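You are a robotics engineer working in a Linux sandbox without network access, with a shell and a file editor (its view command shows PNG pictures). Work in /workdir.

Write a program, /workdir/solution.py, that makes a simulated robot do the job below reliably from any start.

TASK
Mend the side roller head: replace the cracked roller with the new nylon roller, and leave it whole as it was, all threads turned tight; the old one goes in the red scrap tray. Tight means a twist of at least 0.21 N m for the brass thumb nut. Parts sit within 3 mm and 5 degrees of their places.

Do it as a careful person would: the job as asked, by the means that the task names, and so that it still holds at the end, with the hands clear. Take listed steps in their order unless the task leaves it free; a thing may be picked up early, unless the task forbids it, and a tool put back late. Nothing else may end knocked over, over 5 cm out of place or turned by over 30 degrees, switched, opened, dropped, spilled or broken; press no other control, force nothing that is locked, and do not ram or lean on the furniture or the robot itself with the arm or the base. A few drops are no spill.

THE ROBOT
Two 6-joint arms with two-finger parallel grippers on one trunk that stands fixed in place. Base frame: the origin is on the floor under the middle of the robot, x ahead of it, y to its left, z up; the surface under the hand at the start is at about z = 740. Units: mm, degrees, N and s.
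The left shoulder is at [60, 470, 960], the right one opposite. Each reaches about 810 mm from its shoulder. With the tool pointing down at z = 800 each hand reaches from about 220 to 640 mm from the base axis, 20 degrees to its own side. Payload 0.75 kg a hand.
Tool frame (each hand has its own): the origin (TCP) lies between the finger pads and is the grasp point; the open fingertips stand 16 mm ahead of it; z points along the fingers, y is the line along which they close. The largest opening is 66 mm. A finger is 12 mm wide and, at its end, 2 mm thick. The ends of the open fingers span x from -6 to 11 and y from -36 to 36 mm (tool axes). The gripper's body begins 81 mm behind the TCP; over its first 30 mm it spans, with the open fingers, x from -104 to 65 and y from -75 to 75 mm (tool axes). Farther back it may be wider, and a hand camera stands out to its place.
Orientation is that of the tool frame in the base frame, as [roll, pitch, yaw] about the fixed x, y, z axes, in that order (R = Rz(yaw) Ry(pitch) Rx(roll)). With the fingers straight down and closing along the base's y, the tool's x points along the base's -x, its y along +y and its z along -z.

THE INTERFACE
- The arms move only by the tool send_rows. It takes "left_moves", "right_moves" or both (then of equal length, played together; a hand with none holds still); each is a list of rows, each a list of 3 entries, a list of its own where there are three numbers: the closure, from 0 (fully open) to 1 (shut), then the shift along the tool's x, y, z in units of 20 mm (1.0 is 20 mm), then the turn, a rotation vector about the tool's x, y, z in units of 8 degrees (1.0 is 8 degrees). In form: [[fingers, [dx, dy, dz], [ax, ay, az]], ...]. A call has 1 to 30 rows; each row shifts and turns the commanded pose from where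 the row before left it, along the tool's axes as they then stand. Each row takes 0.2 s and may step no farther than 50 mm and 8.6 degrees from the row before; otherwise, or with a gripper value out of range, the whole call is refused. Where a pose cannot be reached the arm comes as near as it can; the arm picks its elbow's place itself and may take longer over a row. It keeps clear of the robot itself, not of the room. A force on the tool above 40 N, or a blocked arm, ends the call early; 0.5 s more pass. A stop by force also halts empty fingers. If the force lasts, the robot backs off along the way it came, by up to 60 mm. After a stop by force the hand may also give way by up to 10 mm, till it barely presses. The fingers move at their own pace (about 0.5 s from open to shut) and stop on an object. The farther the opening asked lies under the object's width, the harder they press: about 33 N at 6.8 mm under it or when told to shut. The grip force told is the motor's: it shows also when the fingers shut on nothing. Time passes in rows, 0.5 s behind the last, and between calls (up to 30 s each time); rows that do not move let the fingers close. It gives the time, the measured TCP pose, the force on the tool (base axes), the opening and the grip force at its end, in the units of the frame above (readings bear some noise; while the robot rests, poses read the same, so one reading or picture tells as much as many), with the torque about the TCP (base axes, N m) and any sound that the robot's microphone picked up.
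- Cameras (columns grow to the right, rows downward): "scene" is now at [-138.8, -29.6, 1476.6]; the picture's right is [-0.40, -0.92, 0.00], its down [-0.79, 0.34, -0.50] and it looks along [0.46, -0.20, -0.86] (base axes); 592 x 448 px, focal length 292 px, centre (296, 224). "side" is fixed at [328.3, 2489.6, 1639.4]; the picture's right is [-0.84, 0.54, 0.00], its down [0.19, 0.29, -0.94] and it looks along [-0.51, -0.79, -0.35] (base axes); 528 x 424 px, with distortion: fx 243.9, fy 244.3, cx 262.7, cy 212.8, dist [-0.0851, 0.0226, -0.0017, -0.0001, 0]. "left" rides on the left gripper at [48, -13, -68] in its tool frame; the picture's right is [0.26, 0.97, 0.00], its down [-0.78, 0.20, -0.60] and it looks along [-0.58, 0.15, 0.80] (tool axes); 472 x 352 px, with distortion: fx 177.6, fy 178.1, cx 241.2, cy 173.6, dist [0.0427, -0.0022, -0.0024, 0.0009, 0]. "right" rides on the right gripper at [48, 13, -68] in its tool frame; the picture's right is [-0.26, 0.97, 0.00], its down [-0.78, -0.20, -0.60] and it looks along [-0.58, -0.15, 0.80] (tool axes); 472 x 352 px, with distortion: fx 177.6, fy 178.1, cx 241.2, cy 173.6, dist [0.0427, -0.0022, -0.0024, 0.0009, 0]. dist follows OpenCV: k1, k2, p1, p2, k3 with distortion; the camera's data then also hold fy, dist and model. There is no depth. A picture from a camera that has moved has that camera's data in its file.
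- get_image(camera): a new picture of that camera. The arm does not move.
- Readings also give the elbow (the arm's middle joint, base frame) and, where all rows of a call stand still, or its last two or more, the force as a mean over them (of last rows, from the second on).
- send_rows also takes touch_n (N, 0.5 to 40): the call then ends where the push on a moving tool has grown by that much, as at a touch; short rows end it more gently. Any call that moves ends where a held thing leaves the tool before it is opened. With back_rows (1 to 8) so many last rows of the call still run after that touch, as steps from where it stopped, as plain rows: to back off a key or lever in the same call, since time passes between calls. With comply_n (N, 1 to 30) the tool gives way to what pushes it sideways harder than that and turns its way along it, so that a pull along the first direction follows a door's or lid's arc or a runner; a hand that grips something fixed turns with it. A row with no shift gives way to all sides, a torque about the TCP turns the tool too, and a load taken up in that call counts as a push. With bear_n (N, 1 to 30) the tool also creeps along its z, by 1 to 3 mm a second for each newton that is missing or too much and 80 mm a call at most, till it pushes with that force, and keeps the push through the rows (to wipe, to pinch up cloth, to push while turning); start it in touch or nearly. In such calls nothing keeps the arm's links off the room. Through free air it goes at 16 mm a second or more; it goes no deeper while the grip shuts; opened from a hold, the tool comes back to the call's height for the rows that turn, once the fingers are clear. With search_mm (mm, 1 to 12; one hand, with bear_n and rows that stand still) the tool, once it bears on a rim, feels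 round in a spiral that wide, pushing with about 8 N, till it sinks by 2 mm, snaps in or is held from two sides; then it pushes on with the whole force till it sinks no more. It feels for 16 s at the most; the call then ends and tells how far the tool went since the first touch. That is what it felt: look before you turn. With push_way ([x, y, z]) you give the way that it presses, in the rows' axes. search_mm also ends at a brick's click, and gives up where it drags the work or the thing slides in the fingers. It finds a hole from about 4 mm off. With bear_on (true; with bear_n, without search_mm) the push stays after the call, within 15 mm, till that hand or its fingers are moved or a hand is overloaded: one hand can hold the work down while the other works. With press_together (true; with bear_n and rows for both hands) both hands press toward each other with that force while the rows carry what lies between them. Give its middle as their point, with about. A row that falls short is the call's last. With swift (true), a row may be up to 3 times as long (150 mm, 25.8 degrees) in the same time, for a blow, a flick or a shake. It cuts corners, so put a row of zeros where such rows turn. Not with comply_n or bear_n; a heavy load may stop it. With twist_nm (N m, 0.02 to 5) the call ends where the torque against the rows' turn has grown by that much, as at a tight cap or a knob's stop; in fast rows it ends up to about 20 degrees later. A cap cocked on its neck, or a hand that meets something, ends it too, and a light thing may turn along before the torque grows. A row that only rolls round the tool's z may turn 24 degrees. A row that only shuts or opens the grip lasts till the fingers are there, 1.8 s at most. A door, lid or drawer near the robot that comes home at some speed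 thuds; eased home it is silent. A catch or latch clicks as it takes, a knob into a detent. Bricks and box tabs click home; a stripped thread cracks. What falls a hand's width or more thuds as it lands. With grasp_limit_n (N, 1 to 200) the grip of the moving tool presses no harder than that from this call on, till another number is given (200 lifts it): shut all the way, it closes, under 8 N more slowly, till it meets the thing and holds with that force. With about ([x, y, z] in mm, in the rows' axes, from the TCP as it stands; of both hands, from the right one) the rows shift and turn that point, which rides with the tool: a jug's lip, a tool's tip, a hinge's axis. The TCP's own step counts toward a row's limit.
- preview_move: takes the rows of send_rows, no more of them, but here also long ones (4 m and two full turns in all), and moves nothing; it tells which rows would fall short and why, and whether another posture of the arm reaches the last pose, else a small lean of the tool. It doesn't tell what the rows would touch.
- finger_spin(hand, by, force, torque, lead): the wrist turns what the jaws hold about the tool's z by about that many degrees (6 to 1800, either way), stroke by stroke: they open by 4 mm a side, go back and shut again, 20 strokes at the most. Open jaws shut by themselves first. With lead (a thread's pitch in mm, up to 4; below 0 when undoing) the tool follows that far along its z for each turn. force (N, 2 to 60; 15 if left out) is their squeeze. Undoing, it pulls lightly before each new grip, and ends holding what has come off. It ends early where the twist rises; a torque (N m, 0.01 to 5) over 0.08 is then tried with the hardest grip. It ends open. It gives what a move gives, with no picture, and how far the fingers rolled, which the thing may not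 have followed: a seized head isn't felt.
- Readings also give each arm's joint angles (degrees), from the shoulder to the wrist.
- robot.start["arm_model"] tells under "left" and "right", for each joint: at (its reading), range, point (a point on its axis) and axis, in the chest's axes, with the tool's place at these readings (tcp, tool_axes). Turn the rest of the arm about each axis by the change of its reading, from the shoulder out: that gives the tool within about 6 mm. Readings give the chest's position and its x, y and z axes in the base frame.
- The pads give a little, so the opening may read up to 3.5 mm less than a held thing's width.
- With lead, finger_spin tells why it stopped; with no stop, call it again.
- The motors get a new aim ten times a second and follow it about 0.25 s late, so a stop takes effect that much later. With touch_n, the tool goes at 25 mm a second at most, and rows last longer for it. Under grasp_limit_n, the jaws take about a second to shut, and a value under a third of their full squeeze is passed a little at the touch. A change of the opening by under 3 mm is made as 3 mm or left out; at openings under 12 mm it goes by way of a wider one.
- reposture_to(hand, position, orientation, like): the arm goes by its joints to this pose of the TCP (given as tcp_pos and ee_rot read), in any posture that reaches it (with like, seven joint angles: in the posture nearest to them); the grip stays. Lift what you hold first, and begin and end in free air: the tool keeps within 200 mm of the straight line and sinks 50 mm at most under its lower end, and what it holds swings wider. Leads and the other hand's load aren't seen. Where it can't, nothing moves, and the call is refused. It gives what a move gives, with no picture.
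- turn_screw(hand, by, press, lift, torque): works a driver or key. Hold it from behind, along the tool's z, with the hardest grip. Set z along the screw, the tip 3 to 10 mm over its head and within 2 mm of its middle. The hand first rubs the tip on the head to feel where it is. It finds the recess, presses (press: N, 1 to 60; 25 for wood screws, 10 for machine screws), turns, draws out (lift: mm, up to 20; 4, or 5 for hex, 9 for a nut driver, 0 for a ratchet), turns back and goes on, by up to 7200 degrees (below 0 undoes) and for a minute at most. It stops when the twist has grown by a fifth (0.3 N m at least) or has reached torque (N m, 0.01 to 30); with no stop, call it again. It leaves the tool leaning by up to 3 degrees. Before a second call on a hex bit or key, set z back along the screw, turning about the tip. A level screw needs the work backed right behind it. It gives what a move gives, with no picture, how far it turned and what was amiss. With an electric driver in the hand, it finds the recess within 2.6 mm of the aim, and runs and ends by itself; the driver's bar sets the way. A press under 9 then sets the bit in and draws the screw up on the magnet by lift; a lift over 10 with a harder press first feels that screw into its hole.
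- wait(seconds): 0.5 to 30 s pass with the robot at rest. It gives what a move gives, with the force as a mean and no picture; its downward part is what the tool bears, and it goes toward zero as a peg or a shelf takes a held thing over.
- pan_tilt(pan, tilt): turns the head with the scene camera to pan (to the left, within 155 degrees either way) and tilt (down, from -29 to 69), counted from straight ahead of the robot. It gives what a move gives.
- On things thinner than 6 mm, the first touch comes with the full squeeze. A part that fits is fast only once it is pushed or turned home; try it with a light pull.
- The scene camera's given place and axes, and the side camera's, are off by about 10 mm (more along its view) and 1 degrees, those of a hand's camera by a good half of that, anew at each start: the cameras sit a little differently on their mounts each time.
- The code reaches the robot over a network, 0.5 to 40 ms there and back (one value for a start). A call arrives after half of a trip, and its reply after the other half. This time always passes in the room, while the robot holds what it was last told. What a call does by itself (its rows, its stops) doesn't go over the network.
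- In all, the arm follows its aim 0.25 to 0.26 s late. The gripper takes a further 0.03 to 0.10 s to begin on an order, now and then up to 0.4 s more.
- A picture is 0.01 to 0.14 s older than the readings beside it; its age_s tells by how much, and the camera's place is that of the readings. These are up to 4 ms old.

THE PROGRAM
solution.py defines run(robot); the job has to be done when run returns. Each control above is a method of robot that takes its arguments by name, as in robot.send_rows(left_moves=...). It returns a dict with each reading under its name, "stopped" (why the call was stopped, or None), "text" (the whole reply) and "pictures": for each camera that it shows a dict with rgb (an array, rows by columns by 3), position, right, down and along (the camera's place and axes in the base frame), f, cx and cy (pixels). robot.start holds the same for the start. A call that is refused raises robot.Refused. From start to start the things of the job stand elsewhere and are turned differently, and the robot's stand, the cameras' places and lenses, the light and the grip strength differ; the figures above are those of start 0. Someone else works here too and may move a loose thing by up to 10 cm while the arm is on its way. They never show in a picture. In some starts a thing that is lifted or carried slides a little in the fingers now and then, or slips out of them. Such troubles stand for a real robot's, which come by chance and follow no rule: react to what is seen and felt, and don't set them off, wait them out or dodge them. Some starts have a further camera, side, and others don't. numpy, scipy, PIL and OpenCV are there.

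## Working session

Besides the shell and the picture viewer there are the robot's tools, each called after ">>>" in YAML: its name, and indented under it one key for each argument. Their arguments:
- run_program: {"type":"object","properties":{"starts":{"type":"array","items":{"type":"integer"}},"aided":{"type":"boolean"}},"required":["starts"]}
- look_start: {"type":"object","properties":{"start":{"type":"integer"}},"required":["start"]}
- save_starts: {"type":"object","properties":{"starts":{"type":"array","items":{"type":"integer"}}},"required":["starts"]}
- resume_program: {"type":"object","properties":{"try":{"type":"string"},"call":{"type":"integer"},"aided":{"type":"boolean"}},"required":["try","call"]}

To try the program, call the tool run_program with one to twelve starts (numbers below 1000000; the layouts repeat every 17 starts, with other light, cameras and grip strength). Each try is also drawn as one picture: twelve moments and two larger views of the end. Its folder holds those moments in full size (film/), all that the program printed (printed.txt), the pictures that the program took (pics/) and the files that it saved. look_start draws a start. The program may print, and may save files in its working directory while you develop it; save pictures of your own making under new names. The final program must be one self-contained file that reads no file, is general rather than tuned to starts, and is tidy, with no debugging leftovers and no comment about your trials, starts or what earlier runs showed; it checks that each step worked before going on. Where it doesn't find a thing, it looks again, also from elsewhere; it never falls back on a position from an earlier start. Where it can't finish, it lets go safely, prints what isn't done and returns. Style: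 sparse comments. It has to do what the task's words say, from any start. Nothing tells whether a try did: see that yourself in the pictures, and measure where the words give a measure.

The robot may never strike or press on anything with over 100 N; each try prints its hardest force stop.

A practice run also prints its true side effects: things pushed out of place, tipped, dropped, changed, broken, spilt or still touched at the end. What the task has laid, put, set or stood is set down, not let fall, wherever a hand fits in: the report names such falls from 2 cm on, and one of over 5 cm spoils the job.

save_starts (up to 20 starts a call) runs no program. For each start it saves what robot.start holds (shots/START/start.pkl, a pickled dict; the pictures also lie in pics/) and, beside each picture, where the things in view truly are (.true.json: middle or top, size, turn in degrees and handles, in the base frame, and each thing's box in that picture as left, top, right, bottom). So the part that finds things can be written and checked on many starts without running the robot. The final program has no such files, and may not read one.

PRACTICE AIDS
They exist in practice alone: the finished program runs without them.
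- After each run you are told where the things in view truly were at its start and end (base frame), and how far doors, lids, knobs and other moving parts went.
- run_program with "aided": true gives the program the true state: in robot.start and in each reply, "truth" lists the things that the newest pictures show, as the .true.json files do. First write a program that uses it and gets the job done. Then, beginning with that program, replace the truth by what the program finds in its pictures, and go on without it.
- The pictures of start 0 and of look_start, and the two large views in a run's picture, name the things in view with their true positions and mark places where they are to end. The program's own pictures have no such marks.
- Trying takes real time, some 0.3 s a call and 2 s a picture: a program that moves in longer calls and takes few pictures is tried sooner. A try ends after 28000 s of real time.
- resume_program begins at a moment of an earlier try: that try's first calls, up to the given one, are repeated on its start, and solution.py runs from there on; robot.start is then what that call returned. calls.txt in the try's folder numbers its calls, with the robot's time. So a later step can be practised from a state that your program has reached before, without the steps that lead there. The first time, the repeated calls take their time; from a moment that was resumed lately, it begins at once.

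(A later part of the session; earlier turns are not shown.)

```bash
cd /workdir && cat src/d_job.py | sed -n 1,520p
```

```text
# ---------------------------------------------------------------- parts

PITCH = 1.25
THREAD_TOP = 112.
TIGHT, FIRM = .29, .38
OVER_HEAD, OVER_BENCH = 134., 50.
LEANS, ROLLS = range(-39, 46, 6), range(-12, 13, 6)
HEAD = Box((-28, -113, 0), (28, 113, 121))
FOOT = Box((-42, -150, 0), (42, 150, 16))
LEAFLET = Box((0, -400, 0), (200, 400, 300))
BACK = 115.
PLATFORM = Box((-300, -700, 50), (190, 700, 92))
TRAY_WALLS = ([Box((x, -70, 0), (x + 3, 70, 30)) for x in (-60, 57)]
              + [Box((-60, y, 0), (60, y + 3, 30)) for y in (-70, 67)])
AIMS = [(-170, -350), (-170, -150), (-160, 50), (-160, 230), (-100, 400), (20, -420), (40, -200), (50, 0), (50, 200)]


def brass(r, g, b):
    return (r > 1.9 * b) & (g > 1.45 * b) & (g > .58 * r) & (r > 1.1 * g)


def red(r, g, b):
    return (r > 1.9 * g) & (r > 1.9 * b) & (g < 1.4 * b)


def golden(r, g, b):
    return (g > 1.4 * b) & (r < 1.8 * g)


def yellowed(r, g, b):
    return (g > 1.15 * b) & (r < 1.6 * g)


def grey(r, g, b):
    return (r < 1.3 * b) & (b < 1.3 * r)


def dark(r, g, b):
    return grey(r, g, b) & (g < 1.15)


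def white(r, g, b):
    return grey(r, g, b) & (g > 1.08)


def gripper(width):
    """Points on the hull of the fingers, between them, on the gripper's body and the camera, in the tool frame."""
    fingers = [(x, side * min(width / 2 + 2 + .43 * back, 75), 16 - back) for back in range(0, 100, 12)
               for side in (-1, 1) for x in (-2 - .37 * back, 3, 8 + .2 * back)]
    gape = [(3, y, 16) for y in np.linspace(-width / 2, width / 2, 9)]
    body = np.mgrid[-104:66:13, -75:76:15, -111:-80:30].reshape(3, -1).T
    camera = np.mgrid[35:66:15, -36:37:12, -55:-54].reshape(3, -1).T
    return np.vstack([fingers, gape, body, camera])


class Part:
    """A part with its seat, the top of its post and its present pose.

    Standing, it is gripped with the fingertips `tips` above its foot, where it is `width` wide. Fallen over, it
    is gripped at the height `belt`; on its side it tilts by `side`. `looks` tests its colour against the bench's."""

    def __init__(self, name, shape, seat, rim, looks, tips, width, belt, side):
        self.name, self.shape, self.seat, self.rim, self.looks = name, shape, seat, rim, looks
        self.tips, self.width, self.belt, self.side = tips, width, belt, side
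        self.pose, self.on_head, self.misses = seat, True, []
        self.opening = min(2 * shape.hi[1] + 20, 66)

    def grasp(self, lean):
        return shift(z=self.tips + 6) @ pointing(lean) @ shift(z=-10)

    def hold_for(self, pose, along, yaw, lean):
        """The tool's pose for shoving the part."""
        x, y, z = middle(self.shape, pose @ shift(along))
        return shift(x, y, max(z - 3, 11)) @ yawed(yaw) @ pointing(lean) @ shift(z=-10)

    def hull(self):
        return np.vstack([circle(self.shape.hi[0], height)[0][::3] for height in (0, self.shape.hi[2])])

    def worth_a_look(self, poses):
        """The first few poses, but for those where the part has been looked for in vain twice."""
        return [pose for pose in poses if sum(apart(pose, miss) < 20 for miss in self.misses) < 2][:3]

    def ways_to_lie(self):
        on_side = [yawed(yaw) @ lying(self.shape, self.side) for yaw in range(0, 360, 30)]
        return [shift(), lying(self.shape, 180)] + on_side

    def settled(self, pose):
        """The pose split into an upright frame on the ground and the nearest attitude in which the part rests."""
        angle = min((0, self.side, 180), key=lambda angle: abs(angle - tilt(pose)))
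        attitude = lying(self.shape, angle)
        centre = middle(self.shape, pose) - middle(self.shape, attitude)
        return shift(*centre) @ yawed(bearing(pose[:, 2 if angle == self.side else 0])), attitude

    def axis(self, pose):
        """The level direction across which the jaws have to close; None if any will do."""
        return bearing(pose[:, 2]) if 30 < tilt(pose) < 150 else None

    def on_edge(self, pose):
        return False

    def least_tilt(self, held):
        """The tilt nearest to upright at which the part can be set down from this grip and will not fall back."""
        angle = np.clip(lean_in(held), LEANS[0], LEANS[-1]) - lean_in(held)
        return angle if abs(angle) < 28 else np.sign(angle) * (max(abs(angle), self.side) if abs(angle) < 108 else 180)


class Bar(Part):
    """A long part that is gripped across its width."""

    def hull(self):
        x, y, z = self.shape.hi
        return np.array([(a, b, c) for a in np.linspace(-x, x, 12) for b in (-y, y) for c in (0, z)])

    def settled(self, pose):
        return shift(*middle(self.shape, pose - shift())) @ yawed(self.axis(pose)), shift()

    def axis(self, pose):
        return bearing(pose[:, 0])

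    def on_edge(self, pose):
        return abs(pose[2, 1]) > .25


def thumb_nut(name, y):
    return Part(name, NUT, shift(0, y, 105), POSTS[y], golden, tips=4, width=29, belt=10.5, side=90)


def tie_bar():
    seat = shift(z=93) @ yawed(-90)
    return Bar('tie bar', BAR, seat, max(POSTS.values()), grey, tips=4, width=28, belt=10, side=180)


def steel_roller(y):
    return Part('steel roller', STEEL, shift(0, y, 64), POSTS[y], dark, tips=8, width=45.5, belt=22, side=77)


def nylon_roller(y):
    return Part('nylon roller', NYLON, shift(0, y, 24), POSTS[y], white, tips=27, width=42, belt=7, side=107)


class Strokes:
    """Turns a nut stroke by stroke, with the fingertips at a steady height over the tie bar.

    A nearly upright hand just rolls. One that has to lean swings about the post, in short strokes.
    Angles count clockwise from the middle of a stroke."""

    def __init__(self, arm, nut):
        self.arm, self.nut = arm, nut
        pose = arm.facing(nut.seat[:3, 3] + (9 - nut.tips) * UP)
        lean = arm.lean_for(nut, pose, pose[2, 3] + 5)
        self.rolls = lean <= 6
        self.grasp = pose @ nut.grasp(lean if self.rolls else arm.lean_for(nut, pose @ yawed(45), pose[2, 3] + 5))
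        self.axis, self.half = (self.grasp[:3, 2], 160) if self.rolls else (-UP, 45)

    def pose(self, angle):
        return turn_about(apply(self.grasp, [0, 0, 10]), self.axis * angle) @ self.grasp

    def angle(self):
        return gap(self.grasp, self.arm.pose())[3:] @ self.axis

    def swing(self, start, end, pace=24, press=0., arch=0., **options):
        """Set the fingers, then turn the hand between two angles. True if stopped early."""
        if self.rolls:
            n = int(abs(end - start) / pace) + 1
            return self.arm.rows([STILL] + [np.array([0, 0, press, 0, 0, end - start]) / n] * n, **options)
        poses = [shift(z=arch * np.sin(np.pi * t ** .7) - press * t) @ self.pose(start + (end - start) * t)
                 for t in np.linspace(0, 1, int(abs(end - start) / 7.5) + 2)]
        return self.arm.follow(poses[1:], origin=poses[0], first=[STILL], **options)

    def swing_open(self, angle):
        """A leaning hand sags as the arm draws in, so it goes back in an arch."""
        self.arm.closure, start = 1 - 42 / 66, self.angle()
        if self.swing(start, angle, arch=abs(angle - start) / 13, twist_nm=.2):
            raise Failed(f'the fingers have caught on something beside the {self.nut.name}')
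        self.centre(angle)

    def centre(self, angle):
        for allowed in (2, 4, 4):
            miss = self.arm.miss(self.pose(angle)) * [1, 1, 1, 0]
            if np.linalg.norm(miss) > allowed:
                self.arm.trim(.6 * miss)

    def stroke(self, start, end, **options):
        """Go back to the start with open fingers and turn the nut to the end. True if stopped early."""
        arm, nut = self.arm, self.nut
        self.swing_open(start)
        arm.closure = 1 - 18 / 66
        if self.swing(start, end, **options):
            arm.grip(42)
            self.centre(self.angle())
            return True
        if not arm.holds(nut):
            raise Failed(f'the fingers find no hold on the {nut.name}')
        height = np.clip(nut.pose[2, 3] + (start - end) / 360 * PITCH, nut.seat[2, 3], THREAD_TOP)
        nut.pose = shift(z=height - nut.seat[2, 3]) @ nut.seat
        return False

    def undo(self, turns):
        """Ends in the middle of a stroke, with the nut gripped."""
        for _ in range(int(np.ceil((360 * turns - self.half) / (2 * self.half)))):
            self.stroke(self.half, -self.half)
        self.stroke(self.half, 0)

    def run_down(self):
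        """Turn the nut until it binds: the first turn with a light push, the last ones slowly."""
        for turned in range(0, 9 * 360, 2 * self.half):
            pace = 24 if self.nut.pose[2, 3] > self.nut.seat[2, 3] + 2.5 else 8
            if self.stroke(-self.half, self.half, pace=pace, press=2 * (turned < 360), twist_nm=.15):
                return

    def tighten(self):
        """Turn on in small steps until the nut is firm, and let go. Gives the twist that it has taken."""
        self.stroke(-30, -22)
        felt = [0]
        while len(felt) < 15 and felt[-1] < FIRM:
            self.arm.rows([np.r_[0, 0, 0, -4 * self.arm.pose()[2, :3]], STILL])
            felt.append(self.arm.twist_felt())
        self.swing_open(0)
        return max(felt)


# ---------------------------------------------------------------- the job

class Job:
    def __init__(self, robot):
        self.robot = robot
        self.arms = self.left, self.right = Arm(robot, 'left'), Arm(robot, 'right')
        self.nuts = [thumb_nut('right thumb nut', min(POSTS)), thumb_nut('left thumb nut', max(POSTS))]
        self.bar = tie_bar()
        self.steels, self.nylons = [steel_roller(y) for y in POSTS], [nylon_roller(y) for y in POSTS]
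        self.parts = self.nylons + self.steels + [self.bar] + self.nuts
        self.tray = self.active = None

    # ---- seeing

    def head_bodies(self, but=None):
        return [(BASE, shift())] + AXLES + [(p.shape, p.pose) for p in self.parts if p.on_head and p is not but]

    def platform(self, arm):
        return PLATFORM, inv(arm.head) @ shift(z=BENCH_Z)

    def loose_bodies(self, arm, but=None):
        parts = [(p.shape, p.pose) for p in self.parts if not p.on_head and p not in (but, arm.load)]
        return parts + [self.platform(arm)]

    def covers(self, arm, T, part=None):
        """What may hide the part, or else the head, in a picture that has the head at pose T."""
        bodies = self.loose_bodies(arm, part) + (self.head_bodies(part) if part else [])
        held = [(arm.load.shape, inv(arm.mount) @ arm.held)] if arm.load else []
        return held + [(shape, T @ pose) for shape, pose in bodies]

    def observe(self, arm):
        """Take a picture; measure the held part and correct the arm's model from what shows of the head."""
        view = arm.look()
        if arm.load:
            self.measure_load(arm, view)
        T, A = arm.expect(view)
        for slide, cov in ((0, arm.cov), (14, arm.cov + PLAY)):
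            fit = Fit(view, T, A @ cov @ A.T, self.head_bodies(), self.covers(arm, T), slide)
            view.anchored = fit.quality > .6 and fit.count > (120 if slide else 60) and fit.surprise < 7
            if view.anchored:
                arm.cov = cov
                arm.learn(fit.x, fit.cov, A)
                break
        view.T = inv(arm.camera(view))
        return view

    def look_for(self, arm, part):
        """Take a picture and blank out the edges that belong to the other things."""
        view = self.observe(arm)
        view.hide_edges(outline(view, view.T, self.head_bodies(part) + self.loose_bodies(arm, part))[1])
        return view

    def measure_load(self, arm, view):
        """Look for the held part where it was, then where it may have slid or tipped to."""
        yaw = .5 if arm.load.shape is BAR else .01
        slid = [twist([0, 0, z, roll, 0, 0]) @ arm.held for z in (0, 10) for roll in (0, -25, 25)]
        for guesses, slide, cov in (([arm.held], 0, spread(1.5, 1, 1.5, 2, 4, yaw)),
                                    (slid, 24, spread(5, 2, 5, 6, 10, yaw))):
            fit = max((Fit(view, inv(arm.mount) @ guess, cov, [(arm.load.shape, shift())], slide=slide)
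                       for guess in guesses), key=lambda fit: fit.quality)
            if fit.quality > .55:
                arm.held = arm.mount @ fit.T
                return

    def calibrate(self, arm):
        """Measure where the hand camera really sits."""
        for x, y, enough in ((380, 250, .8), (330, 330, .7), (420, 200, .6)):
            self.travel(arm, arm.vantage([x, y * np.sign(arm.shoulder()[1]), 0], 260, 10))
            views = []
            for width in (18, 66):
                arm.grip(width)
                views.append(arm.look())
            arm.mount, quality = find_mount(views, arm.given)
            if quality > enough:
                return
        raise Failed(f'the {arm.side} camera does not make out its fingers')

    def find_head(self, arm, aims):
        """Look for two brass nuts at the right distance with the head's outline under them."""
        for aim in aims:
            self.travel(arm, arm.vantage([*aim, 60], 280, 28))
            view = arm.look()
            T, eye = inv(arm.camera(view)), arm.camera(view)[:3, 3]
            nuts = [view.on_plane(T, blob.mean(0), 118) for blob in view.blobs(brass, 25)[:8]]
            for p, q in combinations(nuts, 2):
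                row = (q - p) * np.sign(q[1] - p[1])
                if not 130 < np.linalg.norm(row) < 220:
                    continue
                centre = eye + ((p + q) / 2 - eye) * 170 / np.linalg.norm(row)
                fit = Fit(view, T @ shift(*centre) @ yawed(bearing(row) - 90), spread(5, 5, 8, 3, 3, 3),
                          [(shape, shift(z=-118) @ pose) for shape, pose in self.head_bodies()],
                          reaches=(8, 6, 4, 3, 2, 2))
                if fit.quality > .55:
                    arm.anchor(view, fit.T @ shift(z=-118))
                    self.travel(arm, arm.vantage([0, 0, 60], 200, 25))
                    view = self.observe(arm)
                    if view.anchored:
                        return view
                    raise Failed(f'the {arm.side} camera has lost sight of the head')
        raise Failed('the roller head is not to be seen')

    def find_cracked(self, view):
        """The post whose nylon roller has yellowed."""
        yellow = []
        for roller in self.nylons:
            uv = outline(view, view.T @ roller.seat, [(NYLON, shift())], self.covers(self.right, view.T, roller))[1]
            r, g, b = np.median(view.colours((uv + uv.mean(0)) / 2), 0) if len(uv) > 10 else np.ones(3)
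            yellow.append((r + g) / (2 * b))
        if max(yellow) < 1.2 * np.median(yellow):
            raise Failed('none of the rollers looks cracked')
        return int(np.argmax(yellow))

    def find_tray(self, arm):
        aims = [(0, -230), (0, -380), (-130, -300), (0, 230), (-180, 0)]
        aims = aims if self.tray is None else [self.tray[:2, 3]] + aims
        for _ in range(8):
            self.travel(arm, arm.vantage([*aims.pop(0), 0], 230, 20))
            view = self.observe(arm)
            for blob in view.blobs(red, 400)[:2]:
                centre, sides, angle = cv2.minAreaRect(view.on_plane(view.T, blob, 22)[:, :2].astype(np.float32))
                if 105 < min(sides) < 150 and 125 < max(sides) < 175:
                    self.tray = shift(*centre) @ yawed(angle + 90 * (sides[0] > sides[1]))
                    return
                if 50 < min(sides) and max(sides) < 200 and np.hypot(*centre) < 500:
                    aims.insert(0, np.array(centre) + 25 * unit(centre - arm.shoulder()[:2]))
            if not aims:
                break
        raise Failed('the scrap tray is not to be seen')

    def colours_around(self, arm, view, place):
        points = apply(view.T @ place, np.vstack([circle(r, 0)[0] for r in (15, 30, 45)]))
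        uv = view.pixels(points)
        return view.colours(uv[view.shows(uv) & ~covered(points, self.covers(arm, view.T))]) + 5

    def fit_part(self, arm, view, part, guess, slide):
        """How strongly the loose part shows near the guess, and its pose there.

        Toward the leaflet and the other things on the bench, the fit has to be better. The bar counts for more
        with each hole that shows, and for less on edge, where its thin side fits any single line."""
        ground, covers = part.settled(guess)[0], self.covers(arm, view.T, part)
        rocks = (12 if part.on_edge(guess) else .3, 8) if part.shape is BAR else (2, 2)
        cov = spread(5, 5, 5, *rocks, .01 if part.axis(guess) is None else 8)
        bodies = [(part.shape, inv(ground) @ guess)]
        fit = Fit(view, view.T @ ground, cov, bodies, covers, slide)
        least = .68 if guess[0, 3] > BACK or guess[1, 3] > 350 else .6 if tilt(guess) < 45 else .45
        if (fit.quality < least or fit.count < (.25 if part.shape is BAR else .4) * len(silhouette(fit.T, bodies))
                or part.looks(*tints(view, fit.uv).T).mean() < .3):
            return 0, guess
        pose = inv(view.T) @ fit.T @ inv(ground) @ guess
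        holes = view.holes_seen(view.T @ pose, covers) if part.shape is BAR else []
        ground, attitude = part.settled(pose)
        if abs(tilt(attitude) - tilt(pose)) < 4:
            pose = ground @ attitude
        if sum(holes) < len(holes) / 2 or not self.may_lie(arm, part, pose):
            return 0, guess
        return fit.evidence * (1 + sum(holes)) / (2 if part.on_edge(guess) else 1), pose

    def may_lie(self, arm, part, pose):
        """Whether the part would rest on something there, and not inside another thing."""
        hull = apply(pose, part.hull())
        others = [(BASE, shift())] + [(p.shape, p.pose) for p in self.parts if p is not part]
        free = clearance([middle(part.shape, pose)], others) > min(part.shape.hi[1:]) / 5
        raised = hull[hull[:, 2] > hull[:, 2].mean() - 25]
        rests = part.settled(pose)[0][2, 3] < 14 or pose[0, 3] < 80 and self.room(arm, raised, part) < 14
        return free and rests and hull[:, 2].min() > -14 and pose[0, 3] < 260

    def fit_any_way(self, arm, view, part, guess, slide):
        """As fit_part, but the part may turn out to lie in another way than guessed."""
        if part.shape is BAR:
            others = [(pose, 0) for pose in self.bar_poses(arm, view) if apart(pose, guess) < 130]
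        else:
            others = [(part.settled(guess)[0] @ way, slide) for way in part.ways_to_lie()]
        return max((self.fit_part(arm, view, part, *start) for start in [(guess, slide)] + others),
                   key=lambda fit: fit[0])

    def spot(self, arm, part, guess, fit):
        """Take a picture from close by. True if the part shows near the guess."""
        evidence, pose = fit(arm, self.look_for(arm, part), part, guess, 18)
        if evidence > 200:
            part.pose = pose
        else:
            part.misses.append(guess)
        return evidence > 200

    def bar_poses(self, arm, view):
        """Poses for the bar that lay its holes on dark specks: flat, on edge, leaning or on top of the head."""
        slopes = [(14 + 1.3 * abs(rise), rise) for rise in range(-60, 61, 12)]
        covers = self.covers(arm, view.T, self.bar)
        for height, rise in slopes + list(product((105, 120), (-24, -12, 0, 12, 24))):
            a, b = (view.on_plane(view.T, view.specks, z) for z in (height, height + rise))
            for i, j in np.argwhere((abs(np.linalg.norm(a[:, None] - b, axis=2) - 85) < 5) & (a[:, :1] < 200)):
                x = unit(b[j] - a[i])
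                y = unit(np.cross(UP, x))
                for roll in range(-90, 91, 30) if height < 20 else (0,):
                    pose = frame(np.c_[x, y, np.cross(x, y)] @ rot([roll, 0, 0]), a[i]) @ shift(z=-12)
                    if view.holes_seen(view.T @ pose, covers).sum() > 1 and self.may_lie(arm, self.bar, pose):
                        yield pose

    def sightings(self, arm, part):
        """Take a picture from afar. Gives the poses where the part seems to lie, on the bench or on the head."""
        view = self.look_for(arm, part)
        if part.shape is BAR:
            fits = [self.fit_part(arm, view, part, pose, 0) for pose in self.bar_poses(arm, view)]
        else:
            places = [shift(x, y) for x in range(-300, 251, 50) for y in range(-600, 501, 50)]
            places += [shift(0, y, z) for y in range(-100, 101, 50) for z in (16, 64, 105)]
            nodes = [place @ way for place in places for way in part.ways_to_lie() if apart(place, inv(view.T)) < 380]
            fits = [self.fit_any_way(arm, view, part, guess, 6)
                    for guess in sweep(view, view.T, part.shape, nodes, self.covers(arm, view.T, part))]
        return distinct(part.shape, [fit for fit in fits if fit[0] > 200])

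    def viewpoint(self, arm, part, pose):
        """A hand, this one if it can, and its pose for a close, slanting and open view of the part."""
        point, near = middle(part.shape, pose), 140 if part.shape is BAR else 85
        ways = product(self.arms, (near, near + 50, near + 120), (20, 10, 0, -20, -35), range(-120, 121, 20))
        ways = sorted(ways, key=lambda way: 60 * (way[0] is not arm) + way[1] / 2 - way[2] + abs(way[3]) / 3)
        for hand, far, lean, yaw in ways:
            tool = hand.facing(point) @ yawed(yaw) @ pointing(lean) @ shift(z=-far)
            T = inv(tool @ hand.mount)
            if (hand.stretch(tool) > 300 and self.room(hand, apply(tool, gripper(66))) > 20 and hand.suits(tool)
                    and covered(apply(T @ pose, part.hull()), self.covers(hand, T, part)).mean() < .3):
                return hand, tool
        return arm, arm.vantage(point, 250, 3)

    def locate(self, arm, part):
        """Look closely at the loose part's last place, then all around, and closely at whatever may be it."""
        last, guesses = part.pose[:2, 3], part.worth_a_look([part.pose])
        aims = sorted(AIMS, key=lambda aim: np.hypot(*aim - last + (100, 0)))
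        aims.insert(0, last + 50 * unit(arm.shoulder()[:2] - last))
        while guesses or aims:
            if guesses:
                hand, tool = self.viewpoint(arm, part, guesses[0])
                self.travel(hand, tool)
                if self.spot(hand, part, guesses.pop(0), self.fit_any_way):
                    return
            else:
                point = np.r_[aims.pop(0), 0]
                hand = arm if arm.stretch(arm.facing(point) @ pointing(20)) < SPAN else self.nearer(part, shift(*point))
                self.travel(hand, hand.vantage(point, 270, 3))
                guesses = part.worth_a_look(self.sightings(hand, part))
        raise Failed(f'the {part.name} is not to be seen')

    def pose_on_post(self, arm, view, part):
        """The part's pose if it shows on its post, straight or cocked; else None."""
        straight = [shift(z=z) @ part.seat for z in np.arange(0, part.rim - part.seat[2, 3], 6)]
        cocked = [pose @ frame(rot(v)) for pose in straight[-4:] for v in 15 * circle(1, 0)[0][::4]]
        for guesses, play, lean in ((straight, .7, 1), (cocked * (part.shape is not BAR), 2, 6)):
            cov = spread(play, play, 3, lean, lean, .5 if part.shape is BAR else .01)
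            fits = [Fit(view, view.T @ guess, cov, [(part.shape, shift())], self.covers(arm, view.T, part))
                    for guess in guesses]
            for fit in sorted(fits, key=lambda fit: -fit.quality)[:1]:
                if fit.quality > .55 and apart(inv(view.T) @ fit.T, part.seat) < 2 + 2 * play:
                    return inv(view.T) @ fit.T

    def check_post(self, arm, part):
        """Look whether the part is on its post. True if it sits right down on its seat."""
        for distance, lean in ((110, 35), (150, 45)):
            self.travel(arm, arm.vantage(part.seat[:3, 3] * [1, 1, 0] + 100 * UP, distance, lean))
            pose = self.pose_on_post(arm, self.observe(arm), part)
            if pose is not None:
                seated = pose[2, 3] < part.seat[2, 3] + 2.5 and tilt(pose) < 5
                part.pose, part.on_head = part.seat if seated else pose, True
                return seated
        part.on_head = False
        return False

    # ---- planning

    def room(self, arm, points, but=None):
        """The least distance from the points to the things around. The leaflet leans back behind all the parts."""
        back = max(BACK, *(p.pose[0, 3] + 30 for p in self.parts))
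        things = [(FOOT, shift()), (LEAFLET, frame(rot([0, 27, 0]), (back, 0, 0))), self.platform(arm)]
        things += [(Box((-8, -8, 0), (8, 8, top)), shift(0, y)) for y, top in POSTS.items()]
        things += [(p.shape, p.pose) for p in self.parts if p is not but] + [(wall, self.tray) for wall in TRAY_WALLS]
        return clearance(points, things)

    def turned(self, arm, part, pose):
        """An upright pose of the part, turned toward the arm as far as the part's symmetry allows."""
        ahead = arm.facing(pose[:3, 3])
        return ahead @ yawed(wrapped(bearing(pose[:, 0]) - bearing(ahead[:, 0]), 180) if part.shape is BAR else 0)

    def nearer(self, part, pose):
        return min(self.arms, key=lambda arm: arm.stretch(self.turned(arm, part, pose) @ part.grasp(0)))

    def ease(self, arm, part, grasp):
        """The room that the open hand has at a grasp; none if the arm is ill placed for it."""
        room = self.room(arm, apply(grasp, gripper(part.opening)), part)
        return room if room and arm.suits(shift(z=20) @ grasp) else 0

    def grips(self, arm, part, pose, leans, rolls=(0,)):
        """The hand's yaws, leans and rolls that can lift a loose part; none under the platform or on edge."""
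        if part.on_edge(pose) or apply(arm.head @ pose, part.hull())[:, 0].min() < PLATFORM.hi[0] + 5:
            return []
        axis, ahead = part.axis(pose), bearing(arm.shoulder() - pose[:3, 3])
        if axis is None:
            return list(product(range(-125, 126, 25), leans, [0]))
        return list(product([wrapped(axis - ahead), wrapped(axis - ahead + 180)], leans, rolls))
```

```bash
cd /workdir && cat src/d_job.py | sed -n 520,960p
```

```text
        return list(product([wrapped(axis - ahead), wrapped(axis - ahead + 180)], leans, rolls))

    def grasp_for(self, arm, part, pose, grip):
        """The tool's pose for that grip, with the fingertips clear of the ground."""
        yaw, lean, roll = grip
        point = apply(pose, [0, 0, part.tips + 6 if tilt(pose) < 30 else part.belt])
        yaw += bearing(arm.shoulder() - point)
        if part.axis(pose) is not None:
            yaw += wrapped(part.axis(pose) - yaw, 180)
        grasp = shift(*point) @ yawed(yaw) @ frame(rot([roll, 0, 0])) @ pointing(lean) @ shift(z=-10)
        tips = apply(grasp, list(product((-2, 8), (-part.opening / 2, part.opening / 2), [16])))
        return shift(z=max(part.settled(pose)[0][2, 3] + 1 - tips[:, 2].min(), 0)) @ grasp

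    def tilt_after(self, arm, part, pose, grip):
        return abs(part.least_tilt(inv(self.grasp_for(arm, part, pose, grip)) @ pose))

    def plain_grip(self, arm, part, pose, least=0):
        """A grip with which this hand can go on to fit the part; None if it has to be moved or stood up first."""
        grips = sorted(self.grips(arm, part, pose, range(least, least + 17, 2)), key=lambda g: g[1] + abs(g[0]) / 5)
        return next((grip for margin in (12, 6) for grip in grips
                     if tilt(pose) < 6 and self.ease(arm, part, self.grasp_for(arm, part, pose, grip)) > margin), None)

    def any_grip(self, part):
        """The hand and grip that bring the loose part nearest to upright; None if it cannot be lifted."""
        pose = part.pose
        choices = [(arm, grip) for arm in self.arms for grip in self.grips(arm, part, pose, LEANS, ROLLS)]
        choices.sort(key=lambda c: 2 * self.tilt_after(c[0], part, pose, c[1]) + np.abs(c[1]) @ (.2, 1, 4))
        return next(((arm, grip) for margin in (10, 5) for arm, grip in choices
                     if self.ease(arm, part, self.grasp_for(arm, part, pose, grip)) > margin), None)

    def any_hold(self, part):
        """A hand and a way to get its fingers around the part, if only askew or off its middle."""
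        turns = range(0, 360, 180 if part.shape is BAR else 30)
        alongs = range(-90, 91, 30) if part.shape is BAR else (0,)
        holds = product(alongs, [(part.axis(part.pose) or 0) + turn for turn in turns], LEANS)
        holds = sorted(holds, key=lambda hold: abs(hold[0]) / 3 + abs(hold[2]))
        for margin in (10, 5, 1):
            for hold, arm in product(holds, self.arms):
                grasp = part.hold_for(part.pose, *hold)
                if self.ease(arm, part, grasp) > margin and arm.suits(grasp @ shift(z=-55)):
                    return arm, hold
        raise Failed(f'the {part.name} lies where no hand can take it')

    def serves(self, part, place, users):
        """Whether the work can go on from that place: the users take the part there, or a hand tips it further."""
        ground, attitude = part.settled(place)
        pose = ground @ attitude
        if tilt(pose) < 1:
            return all(user.lean_for(part, self.turned(user, part, pose), 100) <= 5
                       and self.plain_grip(user, part, pose) for user in users)
        return any(self.tilt_after(arm, part, pose, grip) < tilt(pose) - 45
                   and self.ease(arm, part, self.grasp_for(arm, part, pose, grip)) > 16
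                   for arm in self.arms for grip in self.grips(arm, part, pose, LEANS))

    def free_places(self, arm, part, users):
        """Poses on the bench for the held part, roomy ones first. The far right is kept for the bar."""
        attitude = lying(part.shape, part.least_tilt(arm.held))
        yaws, right = ((0,), -300) if part.shape is BAR else (range(-100, 101, 25), -120)
        near = shift(-110, right if arm is self.right else 200)
        for first, around, margin, anywhere in ((right, 45, 18, False), (-360, 22, 8, False), (-360, 22, 8, True)):
            grid = [(shift(x, y), yaw) for x in range(-215, -79, 15) for y in range(first, 301, 20) for yaw in yaws]
            for spot, yaw in sorted(grid, key=lambda entry: apart(entry[0], near) + abs(entry[1]) / 3):
                place = self.turned(arm, part, spot @ yawed(90)) @ yawed(yaw) @ attitude
                if (self.room(arm, apply(place, part.hull()), part) > around
                        and self.ease(arm, part, place @ inv(arm.held)) > margin
                        and (anywhere or self.serves(part, place, users))):
                    yield place

    # ---- moving

    def park(self, arm):
        side = np.sign(arm.shoulder()[1])
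        self.travel(arm, arm.facing(apply(inv(arm.head), [260, 350 * side, BENCH_Z + 260])) @ pointing(0))
        self.active = None

    def travel(self, arm, goal):
        """Go up, across and down to the goal.

        A load is carried low where nothing tall is near. The long bar leaves the head, and comes to it, crosswise."""
        if self.active not in (None, arm):
            self.park(self.active)
        self.active = arm
        hull = np.vstack([gripper(arm.width)] + ([apply(arm.held, arm.load.hull())] if arm.load else []))
        route, path = [arm.pose(), goal], []
        front, rear = sorted(route, key=lambda pose: pose[0, 3])
        if arm.load is self.bar and rear[0, 3] > -70 > front[0, 3]:
            route.insert(1, shift(y=(rear - front)[1, 3]) @ front)
        for pose in (pose for leg in zip(route, route[1:]) for pose in arm.between(*leg, 24)):
            points = apply(pose, hull)
            tall = (HEAD.distance(points * [1, 1, 0]) < 40) | (apply(arm.head, points)[:, 0] < PLATFORM.hi[0] + 10)
            rise = (np.where(tall | (not arm.load), OVER_HEAD, OVER_BENCH) - points[:, 2]).max()
            if arm.load and not path and rise > 0:
                path.append(shift(z=min(rise, 16)) @ pose)
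            path.append(arm.within_reach(shift(z=rise) @ pose) if rise > 0 else pose)
        if arm.go(*path, goal):
            raise Failed(f'the {arm.side} arm has met something on its way')

    def clasp(self, arm, part):
        """Shut the fingers on the part. False if they do not hold it."""
        arm.grip(0)
        if arm.holds(part):
            arm.take_on(part, inv(arm.pose()) @ part.pose)
        else:
            arm.grip(part.opening)
        return arm.load is part

    def let_go(self, arm, pose, on_head=False):
        part, arm.load = arm.load, None
        part.pose, part.on_head = pose, on_head
        arm.grip(part.opening)

    def rise(self, arm, height):
        arm.go(arm.within_reach(shift(z=height) @ arm.pose()), step=12)

    def reach_for(self, arm, part, grasp):
        """Bring the open fingers down around a part on the head."""
        over = max(part.rim, part.pose[2, 3] + part.shape.hi[2]) - apply(grasp, [0, 0, 16])[2]
        self.travel(arm, arm.within_reach(shift(z=over + 50) @ grasp))
        arm.grip(part.opening)
        self.observe(arm)
        arm.go(shift(z=max(over + 12, 24)) @ grasp, step=12)
        if not self.observe(arm).anchored:
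            raise Failed(f'the {arm.side} camera has lost sight of the head')
        arm.go(arm.above(grasp, 20), step=8, lead=1)
        if not arm.glide(grasp):
            raise Failed(f'something is in the way of the {part.name}')

    def draw_off(self, arm, part):
        """Lift the held part straight up off its post."""
        pose = upright(arm.pose() @ arm.held)
        clear = shift(*(part.seat - pose)[:2, 3], part.rim + 14 - pose[2, 3]) @ pose @ inv(arm.held)
        for _ in range(4):
            arm.go(clear, step=6)
            if (arm.pose() @ arm.held)[2, 3] > part.rim + 6:
                self.observe(arm)
                return
        self.let_go(arm, part.seat, True)
        raise Failed(f'the {part.name} does not come off its post')

    def take_off(self, arm, part):
        band = shift(z=part.tips + 10)
        pose = self.turned(arm, part, part.pose @ band) @ inv(band)
        lean = arm.lean_for(part, pose, part.rim + 20)
        for _ in range(3):
            self.reach_for(arm, part, pose @ part.grasp(lean))
            if self.clasp(arm, part):
                return self.draw_off(arm, part)
        raise Failed(f'the fingers find no hold on the {part.name}')

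    def close_in(self, arm, part, plan, back):
        """Bring the open fingers around a loose part, from so far back. The plan gives the grasp for its pose.

        False if the part is not where it was seen, or if something is in the way."""
        before = part.pose
        self.travel(arm, shift(*back) @ plan(before))
        arm.grip(part.opening)
        if not self.spot(arm, part, before, self.fit_part) or apart(before, part.pose) > 12:
            return False
        grasp = plan(part.pose)
        arm.go(shift(*back / 2) @ grasp, step=8, lead=1)
        arm.go(grasp, step=5, lead=1, touch_n=12)
        return arm.miss(grasp)[2] > -5

    def pick_up(self, arm, part, grip):
        """True if the loose part comes up in the fingers."""
        if not (self.close_in(arm, part, lambda pose: self.grasp_for(arm, part, pose, grip), 40 * UP)
                and self.clasp(arm, part)):
            return False
        pose = arm.pose() @ arm.held
        for _ in range(3):
            arm.go(shift(z=30) @ (upright(pose) if part.shape is BAR else pose) @ inv(arm.held), step=10)
            if (arm.pose() @ arm.held)[2, 3] > pose[2, 3] + 10:
                self.observe(arm)
                return True
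        self.let_go(arm, pose)
        return False

    def shove(self, part):
        """Slide a part along the bench to where there is most room. A bar that stands on edge is pushed over."""
        arm, hold = self.any_hold(part)
        back = -55 * part.hold_for(part.pose, *hold)[:3, 2]

        def room_after(way):
            return sum(min(self.ease(arm, part, shift(*way * far) @ arm.pose()),
                           self.room(arm, apply(part.pose, part.hull()) + way * far, part)) for far in (15, 30, 45, 60))

        def slide(ways, far):
            before = arm.pose()
            arm.go(shift(*far * max(ways, key=room_after)) @ before, step=6, lead=1, touch_n=15)
            part.pose = shift(*(arm.pose() - before)[:2, 3]) @ part.pose

        if self.close_in(arm, part, lambda pose: part.hold_for(pose, *hold), back):
            width = arm.grip(0)
            slide(circle(1, 0)[0], 60)
            arm.grip(part.opening)
            if part.shape is BAR and width < 20:
                self.rise(arm, 21 - (arm.pose() @ arm.tip())[2, 3])
                slide([arm.pose()[:3, 1], -arm.pose()[:3, 1]], 45)
        arm.go(shift(*back) @ arm.pose(), step=10)

    def lower(self, arm, pose, within=2.):
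        """Lower the held part toward the pose until it bears on something; give its height over the pose."""
        height = (arm.pose() @ arm.held)[2, 3] - pose[2, 3]
        for _ in range(6):
            touched = arm.go(shift(z=-8) @ pose @ inv(arm.held), step=4, lead=0, touch_n=4)
            before, height = height, (arm.pose() @ arm.held)[2, 3] - pose[2, 3]
            if touched and height < within or before - height < 1:
                break
        return height

    def set_down(self, arm, place, ground=None, slack=9):
        """Stand the held part at the place. False if the ground there has another colour or lies higher."""
        self.travel(arm, shift(z=45) @ place @ inv(arm.held))
        view = self.observe(arm)
        if ground and ground(*self.colours_around(arm, view, place).T).mean() < .85:
            return False
        arm.go(shift(z=6 + slack) @ place @ inv(arm.held), step=10)
        if self.lower(arm, place, 4) > slack:
            self.rise(arm, 30)
            return False
        self.let_go(arm, arm.pose() @ arm.held)
        self.rise(arm, 45)
        return True

    def put_aside(self, arm, users=()):
        """A part that touches down early at one place after another hangs lower in the fingers than thought."""
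        part = arm.load
        taken = []
        for place in self.free_places(arm, part, users):
            if any(apart(place, other) < 50 for other in taken):
                continue
            if self.set_down(arm, place, slack=9 + 8 * len(taken)):
                return
            taken.append(place)
        raise Failed(f'there is no room on the bench for the {part.name}')

    def slip_on(self, arm, part, rest):
        """Put the held part over its post and lower it to the height where it rests."""
        seat, enough = self.turned(arm, part, part.seat), max(2, (part.rim - rest) / 10)
        rim, bottom = shift(z=part.rim - seat[2, 3]) @ seat, shift(z=rest - seat[2, 3]) @ seat
        aside = shift(y=-2 * arm.mount[1, 3] * (part.shape is BAR))
        for _ in range(4):
            self.travel(arm, arm.within_reach(shift(z=45) @ rim @ inv(arm.held) @ aside))
            self.observe(arm)
            arm.go(arm.above(rim @ inv(arm.held), 26), step=10)
            if not self.observe(arm).anchored:
                continue
            arm.glide(rim @ inv(arm.held), 4)
            height = self.lower(arm, bottom)
            for _ in range(3):
                if height < enough:
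                    break
                arm.rows([STILL] * 5, bear_n=5, search_mm=3, push_way=(-arm.pose()[2, :3]).tolist())
                before, height = height, self.lower(arm, bottom)
                if before - height < 2 or apart(arm.pose() @ arm.held, seat) > 8:
                    break
            if height < enough and apart(arm.pose() @ arm.held, seat) < 8:
                return
            self.draw_off(arm, part)
        raise Failed(f'the {part.name} does not go onto its post')

    def reach_for_nut(self, arm, nut):
        """The hand stops a little high, as it settles once the wrist turns."""
        strokes = Strokes(arm, nut)
        self.reach_for(arm, nut, shift(z=4) @ strokes.grasp)
        return strokes

    def unscrew(self, arm, nut):
        """Ends with the nut gripped and lifted to the tip of its post."""
        strokes = self.reach_for_nut(arm, nut)
        for turns in (max(THREAD_TOP - nut.pose[2, 3], 0) / PITCH + .7, 1, 1, 2, 2):
            strokes.undo(turns)
            before = arm.pose()
            arm.go(shift(z=13) @ before, step=5, touch_n=10)
            if arm.pose()[2, 3] > before[2, 3] + 2:
                return arm.take_on(nut, inv(before) @ nut.pose)
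        raise Failed(f'the {nut.name} does not come off')

    def screw_down(self, arm, nut):
        """True if the nut has taken the twist."""
        strokes = self.reach_for_nut(arm, nut)
        strokes.run_down()
        felt = strokes.tighten()
        self.rise(arm, 45)
        return felt > TIGHT

    # ---- the steps

    def make_handy(self, arm, part, least=0):
        """Find a loose part, and move it or tip it until it stands where this hand can take it. Gives that grip."""
        for _ in range(8):
            self.locate(arm, part)
            grip = self.plain_grip(arm, part, part.pose, least)
            if grip:
                return grip
            helper, grip = self.any_grip(part) or (None, None)
            if helper is None:
                self.shove(part)
            elif self.pick_up(helper, part, grip):
                self.put_aside(helper, [arm])
        raise Failed(f'the {part.name} does not come to stand within reach')

    def take(self, arm, part, least=0):
        if part.on_head:
            return self.unscrew(arm, part) if part.shape is NUT else self.take_off(arm, part)
        if not any(self.pick_up(arm, part, self.make_handy(arm, part, least)) for _ in range(5)):
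            raise Failed(f'the fingers find no hold on the {part.name}')

    def lay_ready(self, part):
        """Get the part off the head and onto a free place where the hand that is to fit it can take it."""
        arm = self.nearer(part, part.seat)
        if not part.on_head:
            self.make_handy(arm, part)
            if self.room(arm, apply(part.pose, part.hull()), part) > 20 and not self.in_tray(part):
                return
        self.take(arm, part)
        self.put_aside(arm, [arm])

    def in_tray(self, part):
        return (abs(middle(part.shape, inv(self.tray) @ part.pose)) < (50, 60, 40)).all()

    def scrap(self, part):
        arm = self.nearer(part, part.seat)
        if not part.on_head:
            self.locate(arm, part)
            if self.in_tray(part):
                return
        self.find_tray(arm)
        self.take(arm, part)
        if not self.set_down(arm, arm.facing(self.tray[:3, 3] + 4 * UP), red):
            raise Failed('the scrap tray is not free below the hand')
        self.locate(arm, part)
        if not self.in_tray(part):
            raise Failed(f'the {part.name} is not in the scrap tray')

    def fit_on(self, part):
        arm = self.nearer(part, part.seat)
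        rest = THREAD_TOP if part.shape is NUT else part.seat[2, 3]
        if not part.on_head or part.pose[2, 3] > rest + 2.5 or tilt(part.pose) > 5:
            self.take(arm, part, arm.lean_for(part, self.turned(arm, part, part.seat), part.rim + 26))
            self.slip_on(arm, part, rest)
            self.let_go(arm, shift(z=rest - part.seat[2, 3]) @ part.seat, True)
            self.rise(arm, part.rim + 45 - rest - part.tips)
        tight = part.shape is not NUT or self.screw_down(arm, part)
        if not self.check_post(arm, part):
            if part.shape is NUT and part.on_head and tight:
                self.unscrew(arm, part)
            raise Failed(f'the {part.name} does not sit on its seat')
        if not tight:
            raise Failed(f'the {part.name} is not tight')

    def survey(self):
        self.calibrate(self.left)
        self.calibrate(self.right)
        view = self.find_head(self.right, [(470, -80), (470, -200), (450, 50), (380, -120), (560, -120), (470, -320)])
        post = self.find_cracked(view)
        self.old, self.new, self.steel = self.nylons[post], nylon_roller(list(POSTS)[post]), self.steels[post]
        self.old.name, self.old.looks = 'cracked roller', yellowed
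        self.new.name, self.new.on_head, self.new.pose = 'new nylon roller', False, shift(-100, 200)
        self.find_tray(self.right)
        self.left.head = self.right.head
        self.find_head(self.left, [(0, 0), (0, -70), (-50, 40), (50, -20)])
        self.parts.append(self.new)

    def steps(self):
        right_nut, left_nut = self.nuts
        return [('lay the new roller ready', self.lay_ready, self.new),
                ('take off the left thumb nut', self.lay_ready, left_nut),
                ('take off the right thumb nut', self.lay_ready, right_nut),
                ('take off the tie bar', self.lay_ready, self.bar),
                ('take off the steel roller', self.lay_ready, self.steel),
                ('put the cracked roller in the scrap tray', self.scrap, self.old),
                ('fit the new roller', self.fit_on, self.new),
                ('refit the steel roller', self.fit_on, self.steel),
                ('refit the tie bar', self.fit_on, self.bar),
                ('refit and tighten the right thumb nut', self.fit_on, right_nut),
                ('refit and tighten the left thumb nut', self.fit_on, left_nut)]

    # ---- troubles

    def free_hand(self):
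        """Set down what the working hand still holds, or note where it lost it, and bring the hand clear.

        Low on a post the fingers may have shut on the post itself, so there they do not pull."""
        arm = self.active
        if arm is None:
            return
        part, arm.load = arm.load, None
        arm.rows([STILL] * 3)
        if part:
            pose = arm.pose() @ arm.held
            if arm.pinches():
                arm.load, arm.pinch = part, arm.width
                if apart(pose, part.seat) > 12 or pose[2, 3] > part.rim:
                    return self.put_aside(arm)
                self.lower(arm, shift(z=part.seat[2, 3] - pose[2, 3]) @ pose)
            arm.load, part.pose = None, shift(z=-pose[2, 3]) @ upright(pose)
        arm.grip(arm.width + 10)
        self.rise(arm, max(OVER_HEAD + 10 - (arm.pose() @ arm.tip())[2, 3], 5))
        arm.grip(66)

    def attempt(self, step, *parts):
        """Do a step. After a failure, look whether its part is on its post and try again."""
        for tries in range(6):
            try:
                if tries:
                    self.free_hand()
                    for part in parts:
                        part.misses = []
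                        if apart(part.pose, part.seat) < 40:
                            self.check_post(self.nearer(part, part.seat), part)
                return step(*parts)
            except (Failed, self.robot.Refused) as failure:
                trouble = failure
        raise trouble

    def withdraw(self):
        self.free_hand()
        if self.active:
            self.park(self.active)


def run(robot):
    job, steps = Job(robot), None
    try:
        job.attempt(job.survey)
        steps = job.steps()
        while steps:
            job.attempt(*steps[0][1:])
            steps.pop(0)
        print('The roller is replaced and the head is whole again.')
    except (Failed, robot.Refused) as trouble:
        left = '; '.join(step[0] for step in steps) if steps else 'the whole job'
        print(f'Stopped because {trouble}. Not done: {left}.')
    try:
        job.attempt(job.withdraw)
    except (Failed, robot.Refused) as trouble:
        print(f'The hands are not clear because {trouble}.')
```

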